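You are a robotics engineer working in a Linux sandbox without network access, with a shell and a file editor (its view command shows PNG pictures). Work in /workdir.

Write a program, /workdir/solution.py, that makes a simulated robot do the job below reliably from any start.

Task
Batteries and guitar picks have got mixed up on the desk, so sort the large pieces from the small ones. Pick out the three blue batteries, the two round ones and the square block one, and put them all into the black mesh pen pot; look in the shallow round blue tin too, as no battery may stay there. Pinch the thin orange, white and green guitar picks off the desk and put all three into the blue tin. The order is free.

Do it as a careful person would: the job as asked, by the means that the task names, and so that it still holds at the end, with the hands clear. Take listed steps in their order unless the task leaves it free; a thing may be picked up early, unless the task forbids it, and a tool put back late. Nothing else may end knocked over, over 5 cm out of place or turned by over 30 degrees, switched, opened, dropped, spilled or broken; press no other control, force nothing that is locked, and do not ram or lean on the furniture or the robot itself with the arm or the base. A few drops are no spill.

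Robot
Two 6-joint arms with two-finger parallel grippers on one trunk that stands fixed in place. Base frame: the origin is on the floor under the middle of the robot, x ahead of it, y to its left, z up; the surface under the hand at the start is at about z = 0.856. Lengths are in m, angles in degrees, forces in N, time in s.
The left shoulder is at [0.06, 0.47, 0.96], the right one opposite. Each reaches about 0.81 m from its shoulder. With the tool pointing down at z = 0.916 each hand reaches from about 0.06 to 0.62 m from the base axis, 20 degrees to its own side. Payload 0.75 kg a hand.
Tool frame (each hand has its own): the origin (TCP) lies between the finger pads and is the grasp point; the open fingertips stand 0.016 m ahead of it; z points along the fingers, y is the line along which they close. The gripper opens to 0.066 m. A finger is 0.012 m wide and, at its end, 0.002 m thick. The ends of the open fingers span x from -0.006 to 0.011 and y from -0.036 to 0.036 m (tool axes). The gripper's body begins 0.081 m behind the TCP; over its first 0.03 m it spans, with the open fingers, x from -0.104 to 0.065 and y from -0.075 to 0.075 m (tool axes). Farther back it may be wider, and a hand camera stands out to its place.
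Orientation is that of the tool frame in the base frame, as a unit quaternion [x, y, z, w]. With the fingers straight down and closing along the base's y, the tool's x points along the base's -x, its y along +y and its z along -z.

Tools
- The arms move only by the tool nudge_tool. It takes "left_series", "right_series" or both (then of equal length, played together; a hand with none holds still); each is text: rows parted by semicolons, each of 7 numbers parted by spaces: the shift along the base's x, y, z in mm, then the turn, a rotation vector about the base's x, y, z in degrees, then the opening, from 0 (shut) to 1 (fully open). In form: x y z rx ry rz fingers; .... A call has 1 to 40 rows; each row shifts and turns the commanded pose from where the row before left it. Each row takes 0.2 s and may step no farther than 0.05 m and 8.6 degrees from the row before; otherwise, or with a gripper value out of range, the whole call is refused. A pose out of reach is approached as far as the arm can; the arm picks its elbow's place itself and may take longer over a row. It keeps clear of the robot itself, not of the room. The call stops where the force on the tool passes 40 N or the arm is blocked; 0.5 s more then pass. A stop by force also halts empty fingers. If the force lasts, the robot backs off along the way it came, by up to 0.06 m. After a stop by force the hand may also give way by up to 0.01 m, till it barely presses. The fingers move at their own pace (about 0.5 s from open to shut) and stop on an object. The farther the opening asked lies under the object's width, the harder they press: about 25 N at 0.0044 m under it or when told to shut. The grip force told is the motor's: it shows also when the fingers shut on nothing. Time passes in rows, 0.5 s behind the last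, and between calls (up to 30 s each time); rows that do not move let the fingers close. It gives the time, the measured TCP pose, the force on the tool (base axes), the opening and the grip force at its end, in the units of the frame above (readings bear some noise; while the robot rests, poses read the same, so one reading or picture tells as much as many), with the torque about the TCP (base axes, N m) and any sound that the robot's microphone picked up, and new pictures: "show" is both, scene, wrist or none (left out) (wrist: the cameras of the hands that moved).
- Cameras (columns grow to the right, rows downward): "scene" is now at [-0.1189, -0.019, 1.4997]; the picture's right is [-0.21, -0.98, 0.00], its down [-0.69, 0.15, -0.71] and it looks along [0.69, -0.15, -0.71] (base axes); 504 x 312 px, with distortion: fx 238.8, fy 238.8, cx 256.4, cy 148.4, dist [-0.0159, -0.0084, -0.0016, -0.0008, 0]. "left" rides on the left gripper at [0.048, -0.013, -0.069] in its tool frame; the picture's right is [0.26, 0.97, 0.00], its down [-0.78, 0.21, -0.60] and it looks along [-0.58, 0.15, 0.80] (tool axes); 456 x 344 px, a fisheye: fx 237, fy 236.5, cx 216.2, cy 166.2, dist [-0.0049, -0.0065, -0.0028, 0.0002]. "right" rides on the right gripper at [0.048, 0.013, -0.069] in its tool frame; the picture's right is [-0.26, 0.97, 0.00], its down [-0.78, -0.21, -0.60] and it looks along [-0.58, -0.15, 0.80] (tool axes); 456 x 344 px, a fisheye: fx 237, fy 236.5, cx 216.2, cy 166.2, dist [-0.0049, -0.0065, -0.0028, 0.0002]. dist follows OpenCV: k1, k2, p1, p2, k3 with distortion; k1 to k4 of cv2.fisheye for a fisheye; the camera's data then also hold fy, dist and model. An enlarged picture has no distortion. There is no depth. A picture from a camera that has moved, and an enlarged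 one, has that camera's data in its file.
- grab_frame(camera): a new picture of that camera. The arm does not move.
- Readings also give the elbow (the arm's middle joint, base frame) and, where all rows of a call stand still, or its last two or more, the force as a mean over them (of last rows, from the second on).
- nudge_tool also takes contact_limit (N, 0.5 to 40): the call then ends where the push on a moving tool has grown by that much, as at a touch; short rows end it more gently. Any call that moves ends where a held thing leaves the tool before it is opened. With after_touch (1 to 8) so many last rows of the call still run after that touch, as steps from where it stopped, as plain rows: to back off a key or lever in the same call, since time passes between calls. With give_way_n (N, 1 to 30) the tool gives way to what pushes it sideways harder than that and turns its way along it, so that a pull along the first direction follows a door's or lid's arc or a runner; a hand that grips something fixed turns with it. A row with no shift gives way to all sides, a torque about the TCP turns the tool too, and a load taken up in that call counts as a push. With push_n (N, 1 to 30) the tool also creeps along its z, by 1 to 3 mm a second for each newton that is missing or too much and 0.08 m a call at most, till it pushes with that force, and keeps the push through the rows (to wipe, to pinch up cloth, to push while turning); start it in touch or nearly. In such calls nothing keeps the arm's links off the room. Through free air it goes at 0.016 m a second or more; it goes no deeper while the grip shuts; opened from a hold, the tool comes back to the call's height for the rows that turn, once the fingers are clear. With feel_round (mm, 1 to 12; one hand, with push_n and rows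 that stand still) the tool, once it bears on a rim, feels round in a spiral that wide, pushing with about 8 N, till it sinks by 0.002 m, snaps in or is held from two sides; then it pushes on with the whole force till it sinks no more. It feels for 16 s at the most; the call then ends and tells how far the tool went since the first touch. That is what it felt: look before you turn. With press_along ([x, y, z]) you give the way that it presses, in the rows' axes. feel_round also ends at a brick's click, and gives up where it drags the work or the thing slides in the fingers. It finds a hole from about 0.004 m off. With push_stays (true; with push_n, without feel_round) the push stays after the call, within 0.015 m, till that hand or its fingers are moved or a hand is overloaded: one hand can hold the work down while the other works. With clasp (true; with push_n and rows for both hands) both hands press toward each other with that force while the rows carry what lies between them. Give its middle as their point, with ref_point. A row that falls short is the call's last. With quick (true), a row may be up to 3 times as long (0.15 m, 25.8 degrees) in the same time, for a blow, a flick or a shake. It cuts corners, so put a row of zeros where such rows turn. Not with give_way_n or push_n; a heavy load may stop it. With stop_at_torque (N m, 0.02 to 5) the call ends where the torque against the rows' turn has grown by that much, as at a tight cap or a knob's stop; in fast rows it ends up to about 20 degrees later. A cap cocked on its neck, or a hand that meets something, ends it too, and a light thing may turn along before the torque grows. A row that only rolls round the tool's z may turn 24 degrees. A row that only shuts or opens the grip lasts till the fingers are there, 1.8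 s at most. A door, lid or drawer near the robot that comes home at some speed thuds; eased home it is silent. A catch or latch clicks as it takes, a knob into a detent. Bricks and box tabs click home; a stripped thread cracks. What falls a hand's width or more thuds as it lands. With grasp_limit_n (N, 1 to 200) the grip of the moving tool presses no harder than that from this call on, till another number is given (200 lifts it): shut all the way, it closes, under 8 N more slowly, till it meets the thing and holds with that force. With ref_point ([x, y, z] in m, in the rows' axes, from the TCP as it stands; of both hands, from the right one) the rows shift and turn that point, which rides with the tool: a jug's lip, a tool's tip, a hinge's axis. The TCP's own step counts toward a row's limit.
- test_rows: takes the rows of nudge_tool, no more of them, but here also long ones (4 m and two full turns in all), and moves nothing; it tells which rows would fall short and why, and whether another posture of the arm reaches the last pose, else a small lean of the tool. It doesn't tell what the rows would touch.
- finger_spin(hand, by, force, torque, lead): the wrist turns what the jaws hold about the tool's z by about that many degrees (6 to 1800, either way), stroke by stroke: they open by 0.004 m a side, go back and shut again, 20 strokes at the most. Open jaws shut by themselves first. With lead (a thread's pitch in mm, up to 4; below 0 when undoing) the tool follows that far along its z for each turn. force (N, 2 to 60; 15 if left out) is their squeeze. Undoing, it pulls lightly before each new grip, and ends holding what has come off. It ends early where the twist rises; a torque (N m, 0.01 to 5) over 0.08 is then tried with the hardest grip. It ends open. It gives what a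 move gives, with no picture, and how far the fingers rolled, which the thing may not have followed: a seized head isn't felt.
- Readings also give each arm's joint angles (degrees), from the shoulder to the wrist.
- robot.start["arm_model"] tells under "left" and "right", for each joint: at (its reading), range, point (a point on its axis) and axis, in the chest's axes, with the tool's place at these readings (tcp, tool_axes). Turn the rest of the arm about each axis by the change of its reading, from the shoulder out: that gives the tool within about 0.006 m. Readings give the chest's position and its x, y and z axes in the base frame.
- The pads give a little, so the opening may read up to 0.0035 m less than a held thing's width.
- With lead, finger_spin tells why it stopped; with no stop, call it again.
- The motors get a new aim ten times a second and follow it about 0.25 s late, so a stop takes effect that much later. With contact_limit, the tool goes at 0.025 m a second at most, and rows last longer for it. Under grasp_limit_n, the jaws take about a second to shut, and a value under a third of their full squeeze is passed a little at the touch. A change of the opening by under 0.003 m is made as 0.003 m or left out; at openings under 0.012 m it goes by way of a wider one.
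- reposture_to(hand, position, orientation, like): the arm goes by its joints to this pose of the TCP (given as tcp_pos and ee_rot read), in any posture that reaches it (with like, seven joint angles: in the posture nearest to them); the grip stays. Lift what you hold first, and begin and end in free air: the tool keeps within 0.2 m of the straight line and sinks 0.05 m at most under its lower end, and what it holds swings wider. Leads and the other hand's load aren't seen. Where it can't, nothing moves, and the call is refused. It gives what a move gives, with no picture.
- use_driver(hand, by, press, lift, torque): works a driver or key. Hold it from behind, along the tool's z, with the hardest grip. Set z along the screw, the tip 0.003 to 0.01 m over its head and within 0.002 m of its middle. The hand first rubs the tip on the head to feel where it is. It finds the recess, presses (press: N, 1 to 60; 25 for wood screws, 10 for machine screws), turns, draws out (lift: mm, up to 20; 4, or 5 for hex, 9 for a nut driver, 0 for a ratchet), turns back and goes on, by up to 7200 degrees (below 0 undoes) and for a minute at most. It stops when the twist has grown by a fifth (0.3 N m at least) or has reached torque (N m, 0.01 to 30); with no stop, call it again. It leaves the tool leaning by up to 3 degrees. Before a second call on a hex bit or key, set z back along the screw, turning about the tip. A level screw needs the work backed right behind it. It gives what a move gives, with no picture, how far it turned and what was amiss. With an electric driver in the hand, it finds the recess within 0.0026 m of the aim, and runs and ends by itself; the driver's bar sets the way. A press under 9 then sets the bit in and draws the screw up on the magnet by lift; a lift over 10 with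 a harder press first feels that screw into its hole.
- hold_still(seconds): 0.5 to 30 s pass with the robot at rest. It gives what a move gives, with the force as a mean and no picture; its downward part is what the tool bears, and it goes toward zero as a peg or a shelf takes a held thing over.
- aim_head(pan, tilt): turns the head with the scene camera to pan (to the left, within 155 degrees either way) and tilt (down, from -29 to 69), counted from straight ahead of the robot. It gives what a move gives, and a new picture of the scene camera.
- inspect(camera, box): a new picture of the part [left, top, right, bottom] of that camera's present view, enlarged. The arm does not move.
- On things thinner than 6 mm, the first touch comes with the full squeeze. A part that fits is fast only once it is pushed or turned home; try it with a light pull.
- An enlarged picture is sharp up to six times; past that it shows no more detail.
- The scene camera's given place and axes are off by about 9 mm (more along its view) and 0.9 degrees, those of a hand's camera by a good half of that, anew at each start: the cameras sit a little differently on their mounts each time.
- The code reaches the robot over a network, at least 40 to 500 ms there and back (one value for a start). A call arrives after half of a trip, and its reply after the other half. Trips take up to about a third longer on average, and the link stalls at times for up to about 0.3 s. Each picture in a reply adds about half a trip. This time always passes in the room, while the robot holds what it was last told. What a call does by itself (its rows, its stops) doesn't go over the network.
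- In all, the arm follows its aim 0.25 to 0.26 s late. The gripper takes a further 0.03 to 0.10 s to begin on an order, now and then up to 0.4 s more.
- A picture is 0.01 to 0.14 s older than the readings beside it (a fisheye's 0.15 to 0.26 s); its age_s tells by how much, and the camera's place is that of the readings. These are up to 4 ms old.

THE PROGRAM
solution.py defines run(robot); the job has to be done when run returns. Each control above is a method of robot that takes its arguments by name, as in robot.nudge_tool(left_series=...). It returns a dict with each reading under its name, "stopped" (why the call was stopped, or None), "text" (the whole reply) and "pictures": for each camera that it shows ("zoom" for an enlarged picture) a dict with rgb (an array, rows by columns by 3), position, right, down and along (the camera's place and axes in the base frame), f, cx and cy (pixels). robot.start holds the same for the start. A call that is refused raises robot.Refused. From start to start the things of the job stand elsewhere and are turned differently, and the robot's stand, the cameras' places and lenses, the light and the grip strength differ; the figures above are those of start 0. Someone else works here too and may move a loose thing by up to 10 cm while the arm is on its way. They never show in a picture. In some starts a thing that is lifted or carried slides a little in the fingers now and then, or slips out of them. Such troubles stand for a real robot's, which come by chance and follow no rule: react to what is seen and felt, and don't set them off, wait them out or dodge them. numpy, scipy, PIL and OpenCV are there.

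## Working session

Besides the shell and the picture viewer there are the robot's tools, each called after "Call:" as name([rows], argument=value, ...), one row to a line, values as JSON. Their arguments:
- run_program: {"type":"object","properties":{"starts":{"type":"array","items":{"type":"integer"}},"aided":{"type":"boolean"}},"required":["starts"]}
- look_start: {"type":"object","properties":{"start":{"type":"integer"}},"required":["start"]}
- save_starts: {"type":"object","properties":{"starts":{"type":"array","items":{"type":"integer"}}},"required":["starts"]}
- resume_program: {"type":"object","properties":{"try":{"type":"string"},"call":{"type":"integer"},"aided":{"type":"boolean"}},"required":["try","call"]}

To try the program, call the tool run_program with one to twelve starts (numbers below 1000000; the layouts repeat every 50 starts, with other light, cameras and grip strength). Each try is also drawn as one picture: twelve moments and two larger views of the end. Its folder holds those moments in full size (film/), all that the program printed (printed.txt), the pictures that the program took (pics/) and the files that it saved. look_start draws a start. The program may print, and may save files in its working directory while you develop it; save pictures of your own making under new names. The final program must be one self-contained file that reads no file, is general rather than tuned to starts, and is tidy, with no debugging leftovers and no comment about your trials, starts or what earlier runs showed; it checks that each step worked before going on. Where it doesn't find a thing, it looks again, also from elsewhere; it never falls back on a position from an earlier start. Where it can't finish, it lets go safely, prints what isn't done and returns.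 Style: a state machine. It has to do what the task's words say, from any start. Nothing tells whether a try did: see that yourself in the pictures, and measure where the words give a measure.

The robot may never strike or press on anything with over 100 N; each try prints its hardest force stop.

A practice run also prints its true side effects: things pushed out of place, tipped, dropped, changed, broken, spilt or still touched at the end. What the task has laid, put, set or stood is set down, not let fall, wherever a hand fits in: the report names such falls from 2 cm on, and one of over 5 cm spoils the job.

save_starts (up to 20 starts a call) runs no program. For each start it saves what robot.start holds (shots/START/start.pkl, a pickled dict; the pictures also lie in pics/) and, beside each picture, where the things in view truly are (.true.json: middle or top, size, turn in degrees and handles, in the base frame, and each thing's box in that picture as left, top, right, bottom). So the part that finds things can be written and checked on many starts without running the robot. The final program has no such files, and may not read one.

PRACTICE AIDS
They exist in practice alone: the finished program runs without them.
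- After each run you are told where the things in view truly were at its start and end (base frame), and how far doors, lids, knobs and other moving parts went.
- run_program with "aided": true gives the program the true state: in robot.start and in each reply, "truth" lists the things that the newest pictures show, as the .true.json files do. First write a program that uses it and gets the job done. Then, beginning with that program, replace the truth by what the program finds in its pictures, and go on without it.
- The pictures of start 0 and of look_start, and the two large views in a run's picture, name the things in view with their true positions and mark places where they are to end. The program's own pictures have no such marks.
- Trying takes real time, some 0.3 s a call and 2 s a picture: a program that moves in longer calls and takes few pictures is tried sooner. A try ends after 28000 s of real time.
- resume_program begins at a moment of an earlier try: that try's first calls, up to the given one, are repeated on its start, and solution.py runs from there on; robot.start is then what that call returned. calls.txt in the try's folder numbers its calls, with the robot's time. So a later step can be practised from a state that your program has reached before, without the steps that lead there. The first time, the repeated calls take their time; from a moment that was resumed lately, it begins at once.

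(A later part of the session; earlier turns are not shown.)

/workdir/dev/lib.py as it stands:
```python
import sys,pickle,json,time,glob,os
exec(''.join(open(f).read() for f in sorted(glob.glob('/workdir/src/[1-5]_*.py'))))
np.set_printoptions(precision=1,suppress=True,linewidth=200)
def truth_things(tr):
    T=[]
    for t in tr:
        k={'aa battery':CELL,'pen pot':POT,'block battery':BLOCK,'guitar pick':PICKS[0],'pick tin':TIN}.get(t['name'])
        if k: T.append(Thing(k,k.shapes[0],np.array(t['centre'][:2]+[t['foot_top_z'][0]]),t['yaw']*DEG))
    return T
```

```bash
cd /workdir && ls && wc -l src/*.py && cat src/1_base.py src/2_things.py
```

```text
dev
pics
runs
shots
solution.py
src
src_pinch
start0
  308 src/1_base.py
  308 src/2_things.py
  285 src/3_arm.py
  324 src/4_plan.py
  450 src/5_job.py
 1675 total
"""Sort the batteries into the pen pot and the guitar picks into the tin.

The head camera's enlarged pictures are merged into a map of the desk, and the things are found
on it by fitting their outlines. The arms' readings are too far off for such small things, so each
hand finds its true pose by matching the desk's grain in its own camera against the map. A battery
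is grasped from above. A pick is too thin for that: it is slid under the fingertips until its point
stands out over the desk's front edge, and is pinched there by its faces. A state machine
(class Job) fetches one thing after the other and checks every step.

Lengths are in metres and angles in radians. A hand's pose is the point between the ends of its
fingertips together with the tool's axes, both in the map's frame.
"""
import math
from collections import Counter
from dataclasses import dataclass, replace
from enum import Enum, auto
from itertools import product
from typing import Callable, NamedTuple

import cv2
import numpy as np
from scipy.optimize import least_squares
from scipy.spatial.transform import Rotation

DEG = math.pi / 180
DESK = 0.856
UP = np.array([0.0, 0.0, 1.0])


# ---------------------------------------------------------------------------------------------
# Geometry and pictures

def rotation(vector):
    return cv2.Rodrigues(np.asarray(vector, float))[0]


def rotation_vector(matrix):
    return Rotation.from_matrix(matrix).as_rotvec()


def wrapped(angle):
    return (angle + math.pi) % (2 * math.pi) - math.pi


def distance(a, b):
    return float(np.linalg.norm(np.subtract(a, b)))


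def blur(image, sigma):
    return cv2.GaussianBlur(image, (0, 0), sigma)


def sample(image, pixels, outside=np.nan):
    """The image's values at an array (rows, columns, 2) of pixel positions."""
    return cv2.remap(image, pixels.astype(np.float32), None, cv2.INTER_LINEAR, borderValue=(outside,) * 3)


class Pose(NamedTuple):
    tip: np.ndarray
    axes: np.ndarray

    def placed(self, points):
        return points @ self.axes.T + self.tip

    def own(self, points):
        return (points - self.tip) @ self.axes


class View:
    """A picture with its camera's pose and lens (pinhole, or fisheye where `bend` is given)."""

    def __init__(self, rgb, eye, axes, focal, centre, bend=None):
        self.rgb = rgb.astype(np.float32)
        self.eye, self.axes = np.array(eye, float), axes
        self.focal, self.centre, self.bend = np.array(focal), np.array(centre), bend
        self.clear = np.ones(rgb.shape[:2], bool)       # where it shows the room
        self.band = np.zeros(rgb.shape[:2], bool)       # where it shows the white band under the desk's edge

    @classmethod
    def of(cls, picture):
        u, _, vt = np.linalg.svd(np.stack([picture["right"], picture["down"], picture["along"]], 1))
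        bend = picture["dist"] if picture.get("model") == "fisheye" else None
        return cls(picture["rgb"], picture["position"], u @ vt, (picture["f"], picture.get("fy", picture["f"])),
                   (picture["cx"], picture["cy"]), bend)

    def stretch(self, angle):
        square = angle * angle
        return 1 + square * np.polyval(self.bend[::-1], square)

    def project(self, points):
        ray = (points - self.eye) @ self.axes
        if self.bend is None:
            return ray[..., :2] / np.maximum(ray[..., 2:], 1e-6) * self.focal + self.centre
        side = np.hypot(ray[..., :1], ray[..., 1:2]) + 1e-12
        angle = np.minimum(np.arctan2(side, ray[..., 2:]), 1.5)
        return ray[..., :2] / side * angle * self.stretch(angle) * self.focal + self.centre

    def bearing(self, pixels):
        """Unit rays through pixels, in the camera's axes."""
        flat = (np.asarray(pixels, float) - self.centre) / self.focal
        radius = np.linalg.norm(flat, axis=-1, keepdims=True) + 1e-12
        angle = np.arctan(radius)
        if self.bend is not None:
            for _ in range(6):
                angle = radius / self.stretch(angle)
        return np.concatenate([flat / radius * np.sin(angle), np.cos(angle)], -1)

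    def on_level(self, pixels, z=DESK):
        return meet_level(self.eye, self.bearing(pixels) @ self.axes.T, z)

    def silhouette(self, points, margin):
        """Mask of the pixels that a convex body covers, grown by a margin in pixels."""
        mask = np.zeros(self.clear.shape, np.uint8)
        hull = cv2.convexHull(np.round(self.project(points)).astype(np.int32))
        cv2.fillConvexPoly(mask, hull, 1)
        cv2.polylines(mask, [hull], True, 1, 2 * margin + 1)
        return mask > 0


def meet_level(eye, rays, z=DESK):
    """Where rays from the eye meet a level plane below it."""
    return eye + rays * (z - eye[2]) / np.minimum(rays[..., 2:], -0.02)


class Grid:
    """A raster on the desk; its rows run with x and its columns with y."""

    def __init__(self, corner, shape, pitch):
        self.corner, self.shape, self.pitch = np.array(corner), shape, pitch

    def place(self, cells):
        xy = self.corner + np.asarray(cells, float)[..., ::-1] * self.pitch
        return np.concatenate([xy, np.full(xy.shape[:-1] + (1,), DESK)], -1)

    def points(self):
        return self.place(np.stack(np.meshgrid(np.arange(self.shape[1]), np.arange(self.shape[0])), -1))

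    def view(self, rgb, eye):
        """A picture on this raster, as the view of a camera at the eye that looks straight down."""
        axes = np.array([[0.0, 1, 0], [1, 0, 0], [0, 0, -1]])
        focal = (eye[2] - DESK) / self.pitch
        return View(rgb, eye, axes, (focal, focal), (eye[:2] - self.corner)[::-1] / self.pitch)


# ---------------------------------------------------------------------------------------------
# The map of the desk, and finding a hand's camera on it

def grain(gray, valid):
    """The fine pattern of a picture, freed from light and shadow."""
    weight = valid.astype(np.float32)

    def smooth(image, sigma):
        return blur(image * weight, sigma) / np.maximum(blur(weight, sigma), 1e-3)

    level = np.log(np.where(valid, gray, 0) + 20)
    detail = (smooth(level, 0.8) - smooth(level, 5)) * weight
    return detail / np.sqrt(smooth(detail ** 2, 10) + 0.012 ** 2)


def peak_offset(before, peak, after):
    return (before - after) / (2 * (before - 2 * peak + after) - 1e-9)


class DeskMap:
    """The desk from above at a millimetre a cell, as the head camera sees it."""

    GRID = Grid((0.24, -0.47), (580, 940), 0.001)
    POINTS = GRID.points()

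    def __init__(self, robot):
        self.robot = robot
        self.tilt = np.eye(3)
        self.scene = View.of(robot.aim_head(pan=0, tilt=45)["pictures"]["scene"])
        self.tiles = self.view = self.grain = self.known = None
        self.edge = None        # a frame on the front edge, with x into the desk and y along the edge

    def photograph(self):
        corners = self.scene.project(np.array(list(product((0.255, 0.78), (-0.42, 0.40), (DESK,)))))
        low, high = corners.min(0), corners.max(0)
        size = (high - low) / (3, 2) + 10
        self.tiles = []
        for left, top in product(*(np.linspace(low[k], high[k] - size[k], 3 - k) for k in (0, 1))):
            box = [float(edge) for edge in (left, top, left + size[0], top + size[1])]
            self.tiles.append(View.of(self.robot.inspect(camera="scene", box=box)["pictures"]["zoom"]))
        self.merge()

    def merge(self):
        total, weights = 0, 0
        eye = self.tiles[0].eye
        for tile in self.tiles:
            pixels = tile.project(eye + (self.POINTS - eye) @ self.tilt)
            inset = np.minimum(pixels, np.array(tile.clear.shape[::-1]) - 1 - pixels).min(-1)
            weight = np.clip(inset - 1, 0, 40).astype(np.float32)
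            total, weights = total + sample(tile.rgb, pixels, 0) * weight[..., None], weights + weight
        self.view = self.GRID.view(total / np.maximum(weights, 1e-6)[..., None], eye)
        self.view.clear = weights > 0

    def learn(self):
        """Take the desk's front edge and its grain from the present map."""
        self.find_edge()
        self.known = self.view.clear & (self.edge.own(self.POINTS)[..., 0] > 0.001)
        self.grain = grain(self.view.rgb.mean(2), self.known)
        self.mark_band(self.view)

    def mark_band(self, view):
        for y in np.arange(-0.4, 0.4, 0.04):
            band = np.array(list(product((0,), (y, y + 0.04), (0, -0.02))))
            view.band |= view.silhouette(self.edge.placed(band), 1)

    def find_edge(self):
        """Find the desk's front edge by the white band under it: first its lower border, then its upper one."""
        gray = np.where(self.view.clear, blur(self.view.rgb.mean(2), 0.6), np.nan)
        xs, ys = np.meshgrid(np.arange(0.245, 0.35, 0.00025), np.linspace(-0.25, 0.35, 150))

        def rises(slope):
            lines = np.stack([xs + slope * ys, ys, np.full_like(xs, DESK)], -1)
            return np.nan_to_num(np.gradient(sample(gray, self.view.project(lines)), axis=1))

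        slope = max(np.linspace(-0.06, 0.06, 161), key=lambda slope: np.percentile(rises(slope), 25, axis=0).max())
        first = np.percentile(rises(slope), 25, axis=0).argmax() + 28
        steps = np.median(rises(slope), axis=0)[first:first + 40] ** 2
        weights = np.maximum(steps - steps.max() / 3, 0)
        x = xs[0, first:first + 40] @ weights / weights.sum()
        self.edge = Pose(np.array([x, 0, DESK]), rotation(UP * -math.atan(slope)))

    def match(self, view, search, half, count, least):
        """Pairs of a pixel of a hand's view and the place on the map that has the same grain."""
        centre = (view.eye[:2] + 0.05 * view.axes[:2, 2] - self.GRID.corner) / self.GRID.pitch
        (top, left), (bottom, right) = np.clip([centre - 300, centre + 300], 0, self.GRID.shape).astype(int)
        points = self.POINTS[top:bottom, left:right]
        pixels = view.project(points)
        gray = sample(np.where(view.clear, blur(view.rgb.mean(2), 0.6), np.nan), pixels)
        footprint = ((points - view.eye) ** 2).sum(2) / (view.eye[2] - DESK) / view.focal[0]
        valid = np.isfinite(gray) & (footprint < 0.0035)
        pattern = grain(gray, valid)
        valid &= self.known[top:bottom, left:right]
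        whole = cv2.erode(valid.astype(np.uint8), np.ones((2 * half + 1,) * 2, np.uint8), borderValue=0)
        cells = np.argwhere(whole[::10, ::10]) * 10
        seen, places = [], []
        for row, col in cells[np.linspace(0, len(cells) - 1, min(count, len(cells))).astype(int)]:
            patch = pattern[row - half:row + half + 1, col - half:col + half + 1]
            reach = half + search
            first_row, first_col = max(0, top + row - reach), max(0, left + col - reach)
            window = self.grain[first_row:top + row + reach + 1, first_col:left + col + reach + 1]
            scores = cv2.matchTemplate(window, patch, cv2.TM_CCOEFF_NORMED)
            _, best, _, (u, v) = cv2.minMaxLoc(scores)
            if best > least and 0 < u < scores.shape[1] - 1 and 0 < v < scores.shape[0] - 1:
                seen.append(pixels[row, col])
                places.append((first_col + half + u + peak_offset(*scores[v, u - 1:u + 2]),
                               first_row + half + v + peak_offset(*scores[v - 1:v + 2, u])))
        return np.reshape(seen, (-1, 2)), self.GRID.place(np.reshape(places, (-1, 2)))

    @staticmethod
    def misfit(view, rays, places, change):
        """How far the rays land from their places once the view is turned and shifted."""
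        axes = rotation(change[:3]) @ view.axes
        return (meet_level(view.eye + change[3:], rays @ axes.T) - places)[:, :2]

    def adjust(self, view, pixels, places, tolerance):
        """Move the view so that the pixels fall on their places; returns the errors left."""
        rays = view.bearing(pixels)

        def residuals(change):
            errors = self.misfit(view, rays, places, change).ravel() / tolerance
            return np.concatenate([errors, change[:3] / 0.1, change[3:] / 0.03])

        change = least_squares(residuals, np.zeros(6), loss="cauchy", x_scale=[1, 1, 1, 0.1, 0.1, 0.1]).x
        errors = np.linalg.norm(self.misfit(view, rays, places, change), axis=1)
        view.axes, view.eye = rotation(change[:3]) @ view.axes, view.eye + change[3:]
        return errors

    def locate(self, view):
        """Correct the pose of a hand's view. Returns the matched pairs, or None if they are too few."""
        before = view.eye, view.axes
        pixels, places = self.match(view, search=45, half=18, count=120, least=0.35)
        if len(pixels) < 8:
            return None
        guess = view.on_level(pixels)
        warp, agree = cv2.findHomography(guess[:, :2] * 1000, places[:, :2] * 1000, cv2.RANSAC, 3.0, maxIters=3000)
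        if warp is None:
            return None
        agree = agree.ravel() > 0
        self.adjust(view, pixels[agree], places[agree], 0.004)
        for search in (8, 4):
            pixels, places = self.match(view, search, half=12, count=250, least=0.45)
            good = self.adjust(view, pixels, places, 0.001) < 0.0015
            if good.sum() < 20 or good.mean() < 0.5:
                view.eye, view.axes = before
                return None
        return pixels[good], places[good]

    def level(self, sightings):
        """Find the head camera's error in tilt from located hand views, as (view, pixels, places)."""
        eye = self.view.eye
        rays = [view.bearing(pixels) for view, pixels, _ in sightings]

        def residuals(x):
            tilt = rotation([x[0], x[1], 0])
            return 1000 * np.concatenate([
                self.misfit(view, ray, meet_level(eye, (places - eye) @ tilt.T), change).ravel()
                for (view, _, places), ray, change in zip(sightings, rays, x[2:].reshape(-1, 6))])

        x = least_squares(residuals, np.zeros(2 + 6 * len(rays)), loss="cauchy", f_scale=0.5, x_scale="jac").x
        self.tilt = rotation([x[0], x[1], 0]) @ self.tilt
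        self.merge()
        self.learn()


# ---------------------------------------------------------------------------------------------
# The things of the job, and finding them in a view

@dataclass(frozen=True, eq=False)
class Shape:
    """One way that a thing can rest, in its own frame, which has its origin under its middle."""

    faces: tuple             # corners of each convex part that bears the thing's colour
    body: np.ndarray         # corners of all that it may take up
    half: tuple              # seen from above it fits in this rectangle ...
    radius: float            # ... grown by this radius
    yaws: int = 1            # steps of 15 degrees until it looks the same again
    grips: tuple = ()        # (direction to close along, width there, cost)
    grip_height: float = 0.0

    @property
    def height(self):
        return self.body[:, 2].max()


def ring(radius, count=32):
    angles = np.linspace(0, 2 * math.pi, count, endpoint=False)
    return radius * np.stack([np.cos(angles), np.sin(angles)], 1)


def prism(outline, *heights):
    return np.array([(x, y, z) for x, y in outline for z in heights])


def cup_shape(radius, *bands):
    """A cup is known by the solid bands of its wall, each given by its lower and upper height."""
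    return Shape(tuple(prism(ring(radius), *band) for band in bands), prism(ring(radius), 0, bands[-1][1]),
                 (0, 0), radius)


def cell_shape():
    """A round battery is known by its blue sleeve; its bare cap may be at either end."""
    def rod(length):
        return prism(ring(0.007, 16) + (0, 0.007), -length / 2, length / 2)[:, [2, 0, 1]]

    return Shape((rod(0.037),), rod(0.060), (0.023, 0), 0.007, 12, ((90 * DEG, 0.014, 0),), 0.0035)


def block_shape(length, width, height, grip_height):
    outline = np.array(list(product((-0.5, 0.5), repeat=2))) * (length, width)
    grips = ((90 * DEG, width, 0), (0, length, 0.5 if length < 0.03 else 6))
    return Shape((prism(outline, 0, height),), prism(outline * 1.05, 0, height + 0.003),
                 (length / 2, width / 2), 0.001, 12, grips, grip_height)


def pick_shape(side):
    """A pick on one side (1) or the other (-1), with its point along x."""
    radii = np.array([17.5, 13.9, 11.2, 9.8, 9.3, 9.4, 10.4, 12.3, 15.0, 15.3, 13.8, 12.3,
                      11.6, 12.0, 12.7, 13.1, 13.3, 12.8, 11.9, 11.0, 10.6, 11.0, 12.1, 14.7]) / 1000
    corners = prism(ring(1, 24) * radii[:, None] * (1, side), 0, 0.0012)
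    return Shape((corners,), corners, (0, 0), 0.015, 24)


@dataclass(frozen=True, eq=False)
class Kind:
    name: str
    shapes: tuple
    colour: Callable         # a measure made of red, green and blue ...
    level: float             # ... that is over this on the thing
    step: float              # ... and lower by this much or more around it
    least: float             # the score that counts as found ...
    again: float             # ... and as still there, in a hand's view
    spot: tuple = None       # size and height of the patch that stands out most; the pot is sought by its rings
    slack: float = 0.01      # how far that patch may be off the thing's middle
    plain: bool = False      # it has one even colour
    count: int = 1


def darkness(red, green, blue):
    """High on what is solid and black, or blue like the pot's contents; a mesh's wires are too thin to count."""
    return -np.log(cv2.morphologyEx(red, cv2.MORPH_CLOSE, np.ones((3, 3))) + 15)


def tealness(red, green, blue):
    return (green + blue - 2 * red) / (green + blue + 30)


def blueness(red, green, blue):
    """High on the batteries' blue, but not on the tin's, which is greener."""
    return (blue - np.maximum(red, green) - 0.5 * np.abs(green - red)) / (np.maximum(blue, red) + 25)


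def pick_kind(name, colour, level, step):
    return Kind(name + " pick", (pick_shape(-1), pick_shape(1)), colour, level, step, 0.7, 0.5, (0.004, 0), 0.006,
                plain=True)


MAP_SCALES = (1, 0.985, 1.015)      # the head camera's height is not known any better
POT = Kind("pen pot", tuple(cup_shape(0.0404 * scale, (0, 0.01), (0.0905 * scale, 0.0982 * scale))
                            for scale in MAP_SCALES), darkness, -5.0, 0.15, 0.55, 0.5)
TIN = Kind("tin", (cup_shape(0.040, (0, 0.022)),), tealness, 0.2, 0.25, 0.6, 0.45, (0.02, 0.011), 0.024)
CELL = Kind("round battery", (cell_shape(),), blueness, 0.08, 0.15, 0.6, 0.25, (0.007, 0.007), 0.016, count=2)
BLOCK = Kind("block battery", (block_shape(0.026, 0.017, 0.045, 0.028), block_shape(0.045, 0.026, 0.017, 0.005),
                               block_shape(0.045, 0.017, 0.026, 0.008)),
             blueness, 0.1, 0.15, 0.7, 0.5, (0.011, 0.018), 0.02)
BATTERIES = (CELL, BLOCK)
ORANGE = pick_kind("orange", lambda red, green, blue: 0.7 * red + 0.3 * green - blue, 50, 35)
GREEN = pick_kind("green", lambda red, green, blue: green - np.maximum(red, blue), 30, 40)
WHITE = pick_kind("white", lambda red, green, blue: np.minimum(blue, red + 15), 80, 16)
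PICKS = (ORANGE, GREEN, WHITE)
WALL = {POT: 0.005, TIN: 0.002}
TIN_FLOOR = DESK + 0.004


@dataclass(frozen=True, eq=False)
class Thing:
    kind: Kind
    shape: Shape
    place: np.ndarray        # under its middle
    yaw: float = 0.0
    score: float = 0.0

    def placed(self, points):
        return points @ rotation(UP * self.yaw).T + self.place

    def body(self):
        return self.placed(self.shape.body)

    def apart(self, other):
        return distance(self.place[:2], other.place[:2])

    def inside(self, cup):
        return cup is not None and self.apart(cup) < cup.shape.radius


def best_of(things):
    return max(things, key=lambda thing: thing.score, default=None)


def outline_of(corners):
    """Evenly spaced points round a polygon of pixels, and the outward normals there."""
    sides = np.roll(corners, -1, 0) - corners
    lengths = np.hypot(*sides.T) + 1e-6
    ends = np.cumsum(lengths)
    stops = (np.arange(48) + 0.5) / 48 * ends[-1]
    side = np.searchsorted(ends, stops)
    along = sides[side] / lengths[side, None]
    return corners[side] + along * (stops - ends[side] + lengths[side])[:, None], along[:, ::-1] * (1, -1)


class Finder:
    """Fits things of one kind to a view by the step in colour along their outline."""

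    SEED_PITCH = 0.002
    SEED_POINTS = Grid((0.27, -0.45), (235, 440), SEED_PITCH).points()

    def __init__(self, view, kind, pot=None, tin=None, shaded=False):
        self.view, self.kind, self.tin = view, kind, tin
        self.level = kind.level - shaded * kind.step
        self.colour = blur(kind.colour(*cv2.split(view.rgb)), 0.6)
        self.image = np.where(view.clear & ~(view.band & (kind is WHITE)), self.colour, np.float32("nan"))
        in_the_way = tin if kind is POT else None if kind is TIN else pot
        if in_the_way is not None:
            self.image[view.silhouette(in_the_way.body(), 1)] = np.nan

    def corners(self, thing, face):
        """The polygon that a face of a thing fills in the view; a round battery's sleeve has no ends to it."""
        if thing.kind is not CELL:
            return cv2.convexHull(self.view.project(thing.placed(face)).astype(np.float32))[:, 0]
        end, radius, _ = face.max(0)
        _, y, z = (self.view.eye - thing.place) @ rotation(UP * thing.yaw)
        angles = math.atan2(z - radius, y) + np.linspace(-90, 90, 9) * DEG
        arc = radius * np.stack([np.cos(angles), 1 + np.sin(angles)], 1)
        sleeve = np.concatenate([prism(arc, end), prism(arc[::-1], -end)])[:, [2, 0, 1]]
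        return self.view.project(thing.placed(sleeve))

    def probes(self, thing):
        """Pixels on three rings (well inside, inside and outside the outline), and pixels per metre."""
        edge, outward = np.concatenate([outline_of(self.corners(thing, face)) for face in thing.shape.faces], axis=1)
        depth = self.view.eye - thing.place
        scale = self.view.focal[0] / (depth[2] if self.view.bend is None else np.linalg.norm(depth))
        outward *= max(1.4, 0.0012 * scale)
        return np.concatenate([edge - 2.5 * outward, edge - outward, edge + outward]), scale

    def rate(self, probes):
        """For each row of probes: near 1 on the thing, near 0 elsewhere or where most of it is hidden."""
        kind = self.kind
        deep, inside, outside = np.split(sample(self.image, probes), 3, axis=1)
        marks = np.tanh((inside - outside - 1.5 * kind.plain * np.abs(inside - deep)) / kind.step)
        seen = np.maximum(np.isfinite(marks).sum(1), 0.42 * marks.shape[1])
        return np.nansum(marks, 1) / seen * np.minimum(2 * (deep > self.level).sum(1) / seen, 1)

    def rated(self, thing):
        return replace(thing, score=float(self.rate(self.probes(thing)[0][None])[0]))

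    def in_sight(self, thing):
        """The share of the thing's outline that the view can show."""
        return np.isfinite(sample(self.image, self.probes(thing)[0][None])).mean()

    def moved(self, thing, xy, yaw):
        in_tin = self.tin is not None and self.kind not in WALL and distance(xy, self.tin.place[:2]) < 0.036
        return replace(thing, place=np.append(xy, TIN_FLOOR if in_tin else DESK), yaw=yaw)

    def slide(self, thing, slack):
        """The best place within the slack, without turning the thing."""
        probes, scale = self.probes(thing)
        steps = np.arange(-slack, slack + 1e-6, 0.001 if thing.shape.yaws == 1 else 0.002) * scale
        shifts = np.stack(np.meshgrid(steps, steps), -1).reshape(-1, 1, 2)
        scores = self.rate(probes + shifts)
        middle = thing.place + UP * thing.shape.height / 2
        place = self.view.on_level(self.view.project(middle) + shifts[scores.argmax(), 0], middle[2])
        return replace(self.moved(thing, place[:2], thing.yaw), score=scores.max())

    def polish(self, thing):
        best = self.rated(thing)
        moves = np.concatenate([np.eye(3), -np.eye(3)]) * (1, 1, 60)
        for step in (0.002, 0.001, 0.0005, 0.00025):
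            for _ in range(6):
                better = best_of(self.rated(self.moved(best, best.place[:2] + move[:2], best.yaw + move[2]))
                                 for move in moves * step if best.shape.yaws > 1 or not move[2])
                if better.score <= best.score:
                    break
                best = better
        return best

    def refit(self, thing):
        """The thing again, close to where it is taken to be."""
        return best_of([self.polish(thing), self.polish(self.slide(thing, 0.008))])

    def fits_at(self, xy):
        """For each shape of the kind, the best fit about a place."""
        fits = []
        for shape in self.kind.shapes:
            rough = [self.slide(self.moved(Thing(self.kind, shape, None), xy, k * 15 * DEG), self.kind.slack)
                     for k in range(shape.yaws)]
            rough.sort(key=lambda fit: -fit.score)
            fits.append(best_of(map(self.polish, rough[:2])))
        return fits

    def ring_seeds(self):
        """The places where a cup's bands stand out most, each as a ring at its own height."""
        shape, points = self.kind.shapes[0], self.SEED_POINTS
        beyond = np.hypot(*np.mgrid[-26:27, -26:27]) * self.SEED_PITCH - shape.radius
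        on, around = np.exp(-((beyond + 0.0015) / 0.002) ** 2), np.exp(-((beyond - 0.006) / 0.003) ** 2)
        stands_out = 0
        for face in shape.faces:
            plan = sample(self.image, self.view.project(points + UP * face[:, 2].mean()))
            stands_out += cv2.filter2D(np.nan_to_num(plan, nan=self.kind.level), -1,
                                       on / on.sum() - around / around.sum(), borderType=cv2.BORDER_REPLICATE)
        peaks = stands_out == cv2.dilate(stands_out, np.ones((11, 11)))
        return points[peaks][np.argsort(-stands_out[peaks])[:3], :2]

    def seeds(self):
        """The places where the kind's colour stands out most."""
        view, kind, points = self.view, self.kind, self.SEED_POINTS
        plan = sample(self.image, view.project(points))
        valid = np.isfinite(plan) & (np.linalg.norm(points - view.eye, axis=2) < 3 * (view.eye[2] - DESK))
        plan = np.where(valid, np.maximum(plan, kind.level), np.float32(kind.level))
        sigma = kind.spot[0] / self.SEED_PITCH
        mean, around = blur(plan, sigma), blur(plan, 3 * sigma)
        if kind.plain:
            stands_out = mean - 0.4 * around - 2 * np.sqrt(np.maximum(blur(plan ** 2, sigma) - mean ** 2, 0))
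        else:
            stands_out = mean - around
        peaks = stands_out == cv2.dilate(stands_out, np.ones((int(4 * sigma) | 1,) * 2))
        peaks &= valid & (mean > kind.level + 0.03 * kind.step)
        best = points[peaks][np.argsort(-stands_out[peaks])[:16]]
        return meet_level(view.eye, best - view.eye, DESK + kind.spot[1])[:, :2]

    def is_cable(self, thing):
        """Whether a fit lies on a blue cable or its plug: little of it is blue, or a thinner line runs on."""
        covered = self.image[self.view.silhouette(thing.placed(thing.shape.faces[0]), 0)]
        if (covered > self.kind.level).sum() < 0.3 * covered.size:
            return True
        along, across = np.meshgrid(np.linspace(-0.04, 0.04, 41), np.linspace(-0.014, 0.014, 29))
        points = thing.placed(np.stack([along, across, np.full_like(along, 0.005)], -1))
        amounts = np.maximum(sample(self.colour, self.view.project(points), 0), 0).sum(0)
        shares = amounts / (np.percentile(amounts[13:28], 75) + 1e-6)
        thin = (shares > 0.04) & (shares < 0.7)
        return thing.kind is CELL and (thin[:6].all() or thin[-6:].all())

    def search(self):
        """All good fits of the kind in the view."""
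        seeds = self.seeds() if self.kind.spot else self.ring_seeds()
        fits = [fit for xy in seeds for fit in self.fits_at(xy) if fit.score > self.kind.least]
        return [fit for fit in fits if not (self.kind in BATTERIES and self.is_cable(fit))]


def steadied(cell, fit):
    """A round battery's place after a new fit; a hand sees it end on, so the fit says little along it."""
    axes = rotation(UP * cell.yaw)
    shift = (fit.place - cell.place) @ axes
    if abs(shift[0]) > 0.016 or abs(shift[1]) > 0.004:
        return fit
    return replace(fit, place=cell.place + axes @ (shift * (0.1, 0.5, 1)), yaw=0.7 * cell.yaw + 0.3 * fit.yaw)


def find_loose_things(view, kinds, pot, tin):
    """The batteries and picks of these kinds that a view shows outside the pot; each spot goes to what fits best."""
    def merit(fit):
        return fit.score + 0.12 * (fit.shape is BLOCK.shapes[0])

    rivals = [*BATTERIES, *(kind for kind in kinds if kind in PICKS)]
    found = []
    for fit in sorted((fit for kind in rivals for fit in Finder(view, kind, pot, tin).search()), key=merit)[::-1]:
        middle = np.round(view.project(fit.body().mean(0))).astype(int)
        column, row = np.clip(middle, 0, np.array(view.clear.shape[::-1]) - 1)
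        taken = any(view.silhouette(other.placed(other.shape.faces[0]), 2)[row, column] for other in found)
        if not taken and not fit.inside(pot) and sum(other.kind is fit.kind for other in found) < fit.kind.count:
            found.append(fit)
    return [thing for thing in found if thing.kind in kinds]
```

```bash
cd /workdir && cat dev/r9.py && cat dev/build.sh && cat dev/replay.py
```

```text
exec(open('/workdir/dev/replay.py').read())
# is_cable on true round batteries and on the plug, in maps and high hand views with an empty hand
R=[];P=[]
for run in sorted(os.listdir('/tmp/cache'))[int(sys.argv[1])::2]:
    if run[:3]=='024' : continue
    D=list(cached(run)); M=[d for d in D if d['kind']=='map']
    v=M[1]['view']; tin=best_of(Finder(v,TIN).search()); pot=best_of(Finder(v,POT,None,tin).search())
    B=find_loose_things(v,(CELL,),pot,tin)
    tt=[np.array(t['centre'][:2]) for t in M[1]['truth'] if t['name']=='pick tin'][0]
    plug=tin.place[:2]+(0.2,-0.025)
    for d in D:
        v=d['view']
        if d['call']<M[1]['call'] or d['kind']!='map' and not (d['fix'] and v.eye[2]>DESK+0.17): continue
        F=Finder(v,CELL,pot,tin)
        for b in B:
            if F.in_sight(b)>0.8:
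                f=F.refit(b)
                if f.score>0.6 and f.apart(b)<0.006 and abs(f.yaw-b.yaw)<0.15: R.append((F.is_cable(f),d['kind']=='map',run[4:],d['call'],round(f.score,2),b.inside(tin)))
        if distance(v.eye[:2],plug)<0.5 or d['kind']=='map':
            f=F.fits_at(plug)[0]
            if f.score>0.6: P.append((F.is_cable(f),d['kind']=='map',run[4:],d['call'],round(f.score,2),round(F.in_sight(f),2),round(distance(v.eye,f.place)*1000)))
print('true',len(R),'rejected',[r for r in R if r[0]])
print('plug',len(P),'maps',sum(p[1] for p in P),'accepted',[p[1:] for p in P if not p[0]])
#!/bin/bash
cd /workdir
if [ "$1" = final ]; then cat src/[1-5]_*.py > solution.py; else cat src/[1-5]_*.py dev/wrap.py > solution.py; fi
python -c "import ast;ast.parse(open('solution.py').read())" && wc -l solution.py
# replays a logged run through the present code's perception: gives the desk map and hand views by call number
exec(open('/workdir/dev/lib.py').read())
sys.path.insert(0,'/workdir/dev'); from logs import load
class Rob:
    pass
def views(run, upto=None):
    """yields (call, kind, obj): re-does map, calibration and fixes from the logged replies"""
    start,L=load(run); rob=Rob(); rob.start=start
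    desk=DeskMap.__new__(DeskMap); desk.tilt=np.eye(3); desk.edge=None
    arms={s:Arm(rob,s,desk) for s in('left','right')}; tiles=[]; sight=[]; cal=None
    for i,(n,k,r) in enumerate(L,1):
        if upto and i>upto: break
        if isinstance(r,str): continue
        if n=='inspect' and k['camera']=='scene':
            tiles.append(View.of(r['pictures']['zoom']))
            if len(tiles)==6:
                desk.tiles=tiles; tiles=[]; desk.merge(); desk.learn(); yield i,'map',desk,desk.view
        elif n=='inspect':
            a=arms[k['camera']]; rob.inspect=lambda **kw:r; cal=a.calibrate()
        elif n=='grab_frame':
            a=arms[k['camera']]; v=a.locate(r['pictures'][a.side])
            if cal and a.pairs is not None:
                sight.append((v,*a.pairs))
                if len(sight)==2: desk.level(sight)
            cal=None
        elif n=='nudge_tool':
            a=arms['left' if 'left_series' in k else 'right']; a.reply=r
            if a.side in r['pictures']: yield i,a.side,a,a.locate(r['pictures'][a.side])
def draw(view,things=(),box=None,scale=3,mask=True):
    im=np.clip(view.rgb,0,255).astype(np.uint8)[...,::-1].copy()
    if mask: im[~view.clear]=(im[~view.clear]*0.6+np.array([60,0,60])).astype(np.uint8)
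    im=cv2.resize(im,None,fx=scale,fy=scale,interpolation=cv2.INTER_CUBIC)
    for t in things:
        cv2.polylines(im,[cv2.convexHull(np.round((view.project(t.placed(t.shape.faces[-1]))+0.5)*scale-0.5).astype(np.int32))],True,(0,0,255),1)
    if box is not None:
        (u,v),h=box; im=cv2.getRectSubPix(im,(int(2*h*scale),)*2,(float(u*scale),float(v*scale)))
    return im
def mont(ims,cols,f='/workdir/dev/t.png'):
    ims=list(ims)
    while len(ims)%cols: ims.append(ims[0]*0)
    cv2.imwrite(f,np.vstack([np.hstack(ims[i:i+cols]) for i in range(0,len(ims),cols)]))
def T(kind,s,x,y,yaw): return Thing(kind,kind.shapes[s],np.array([x/1000,y/1000,DESK]),yaw*DEG)
def cached(run):
    for d in pickle.load(open('/tmp/cache/'+run,'rb')):
        v=View(d['rgb'],d['eye'],d['axes'],d['focal'],d['centre'],d['bend']); v.clear=d['clear']; v.band=d.get('band',v.band); d['view']=v; d['edge']=Pose(*d['edge']); yield d
```

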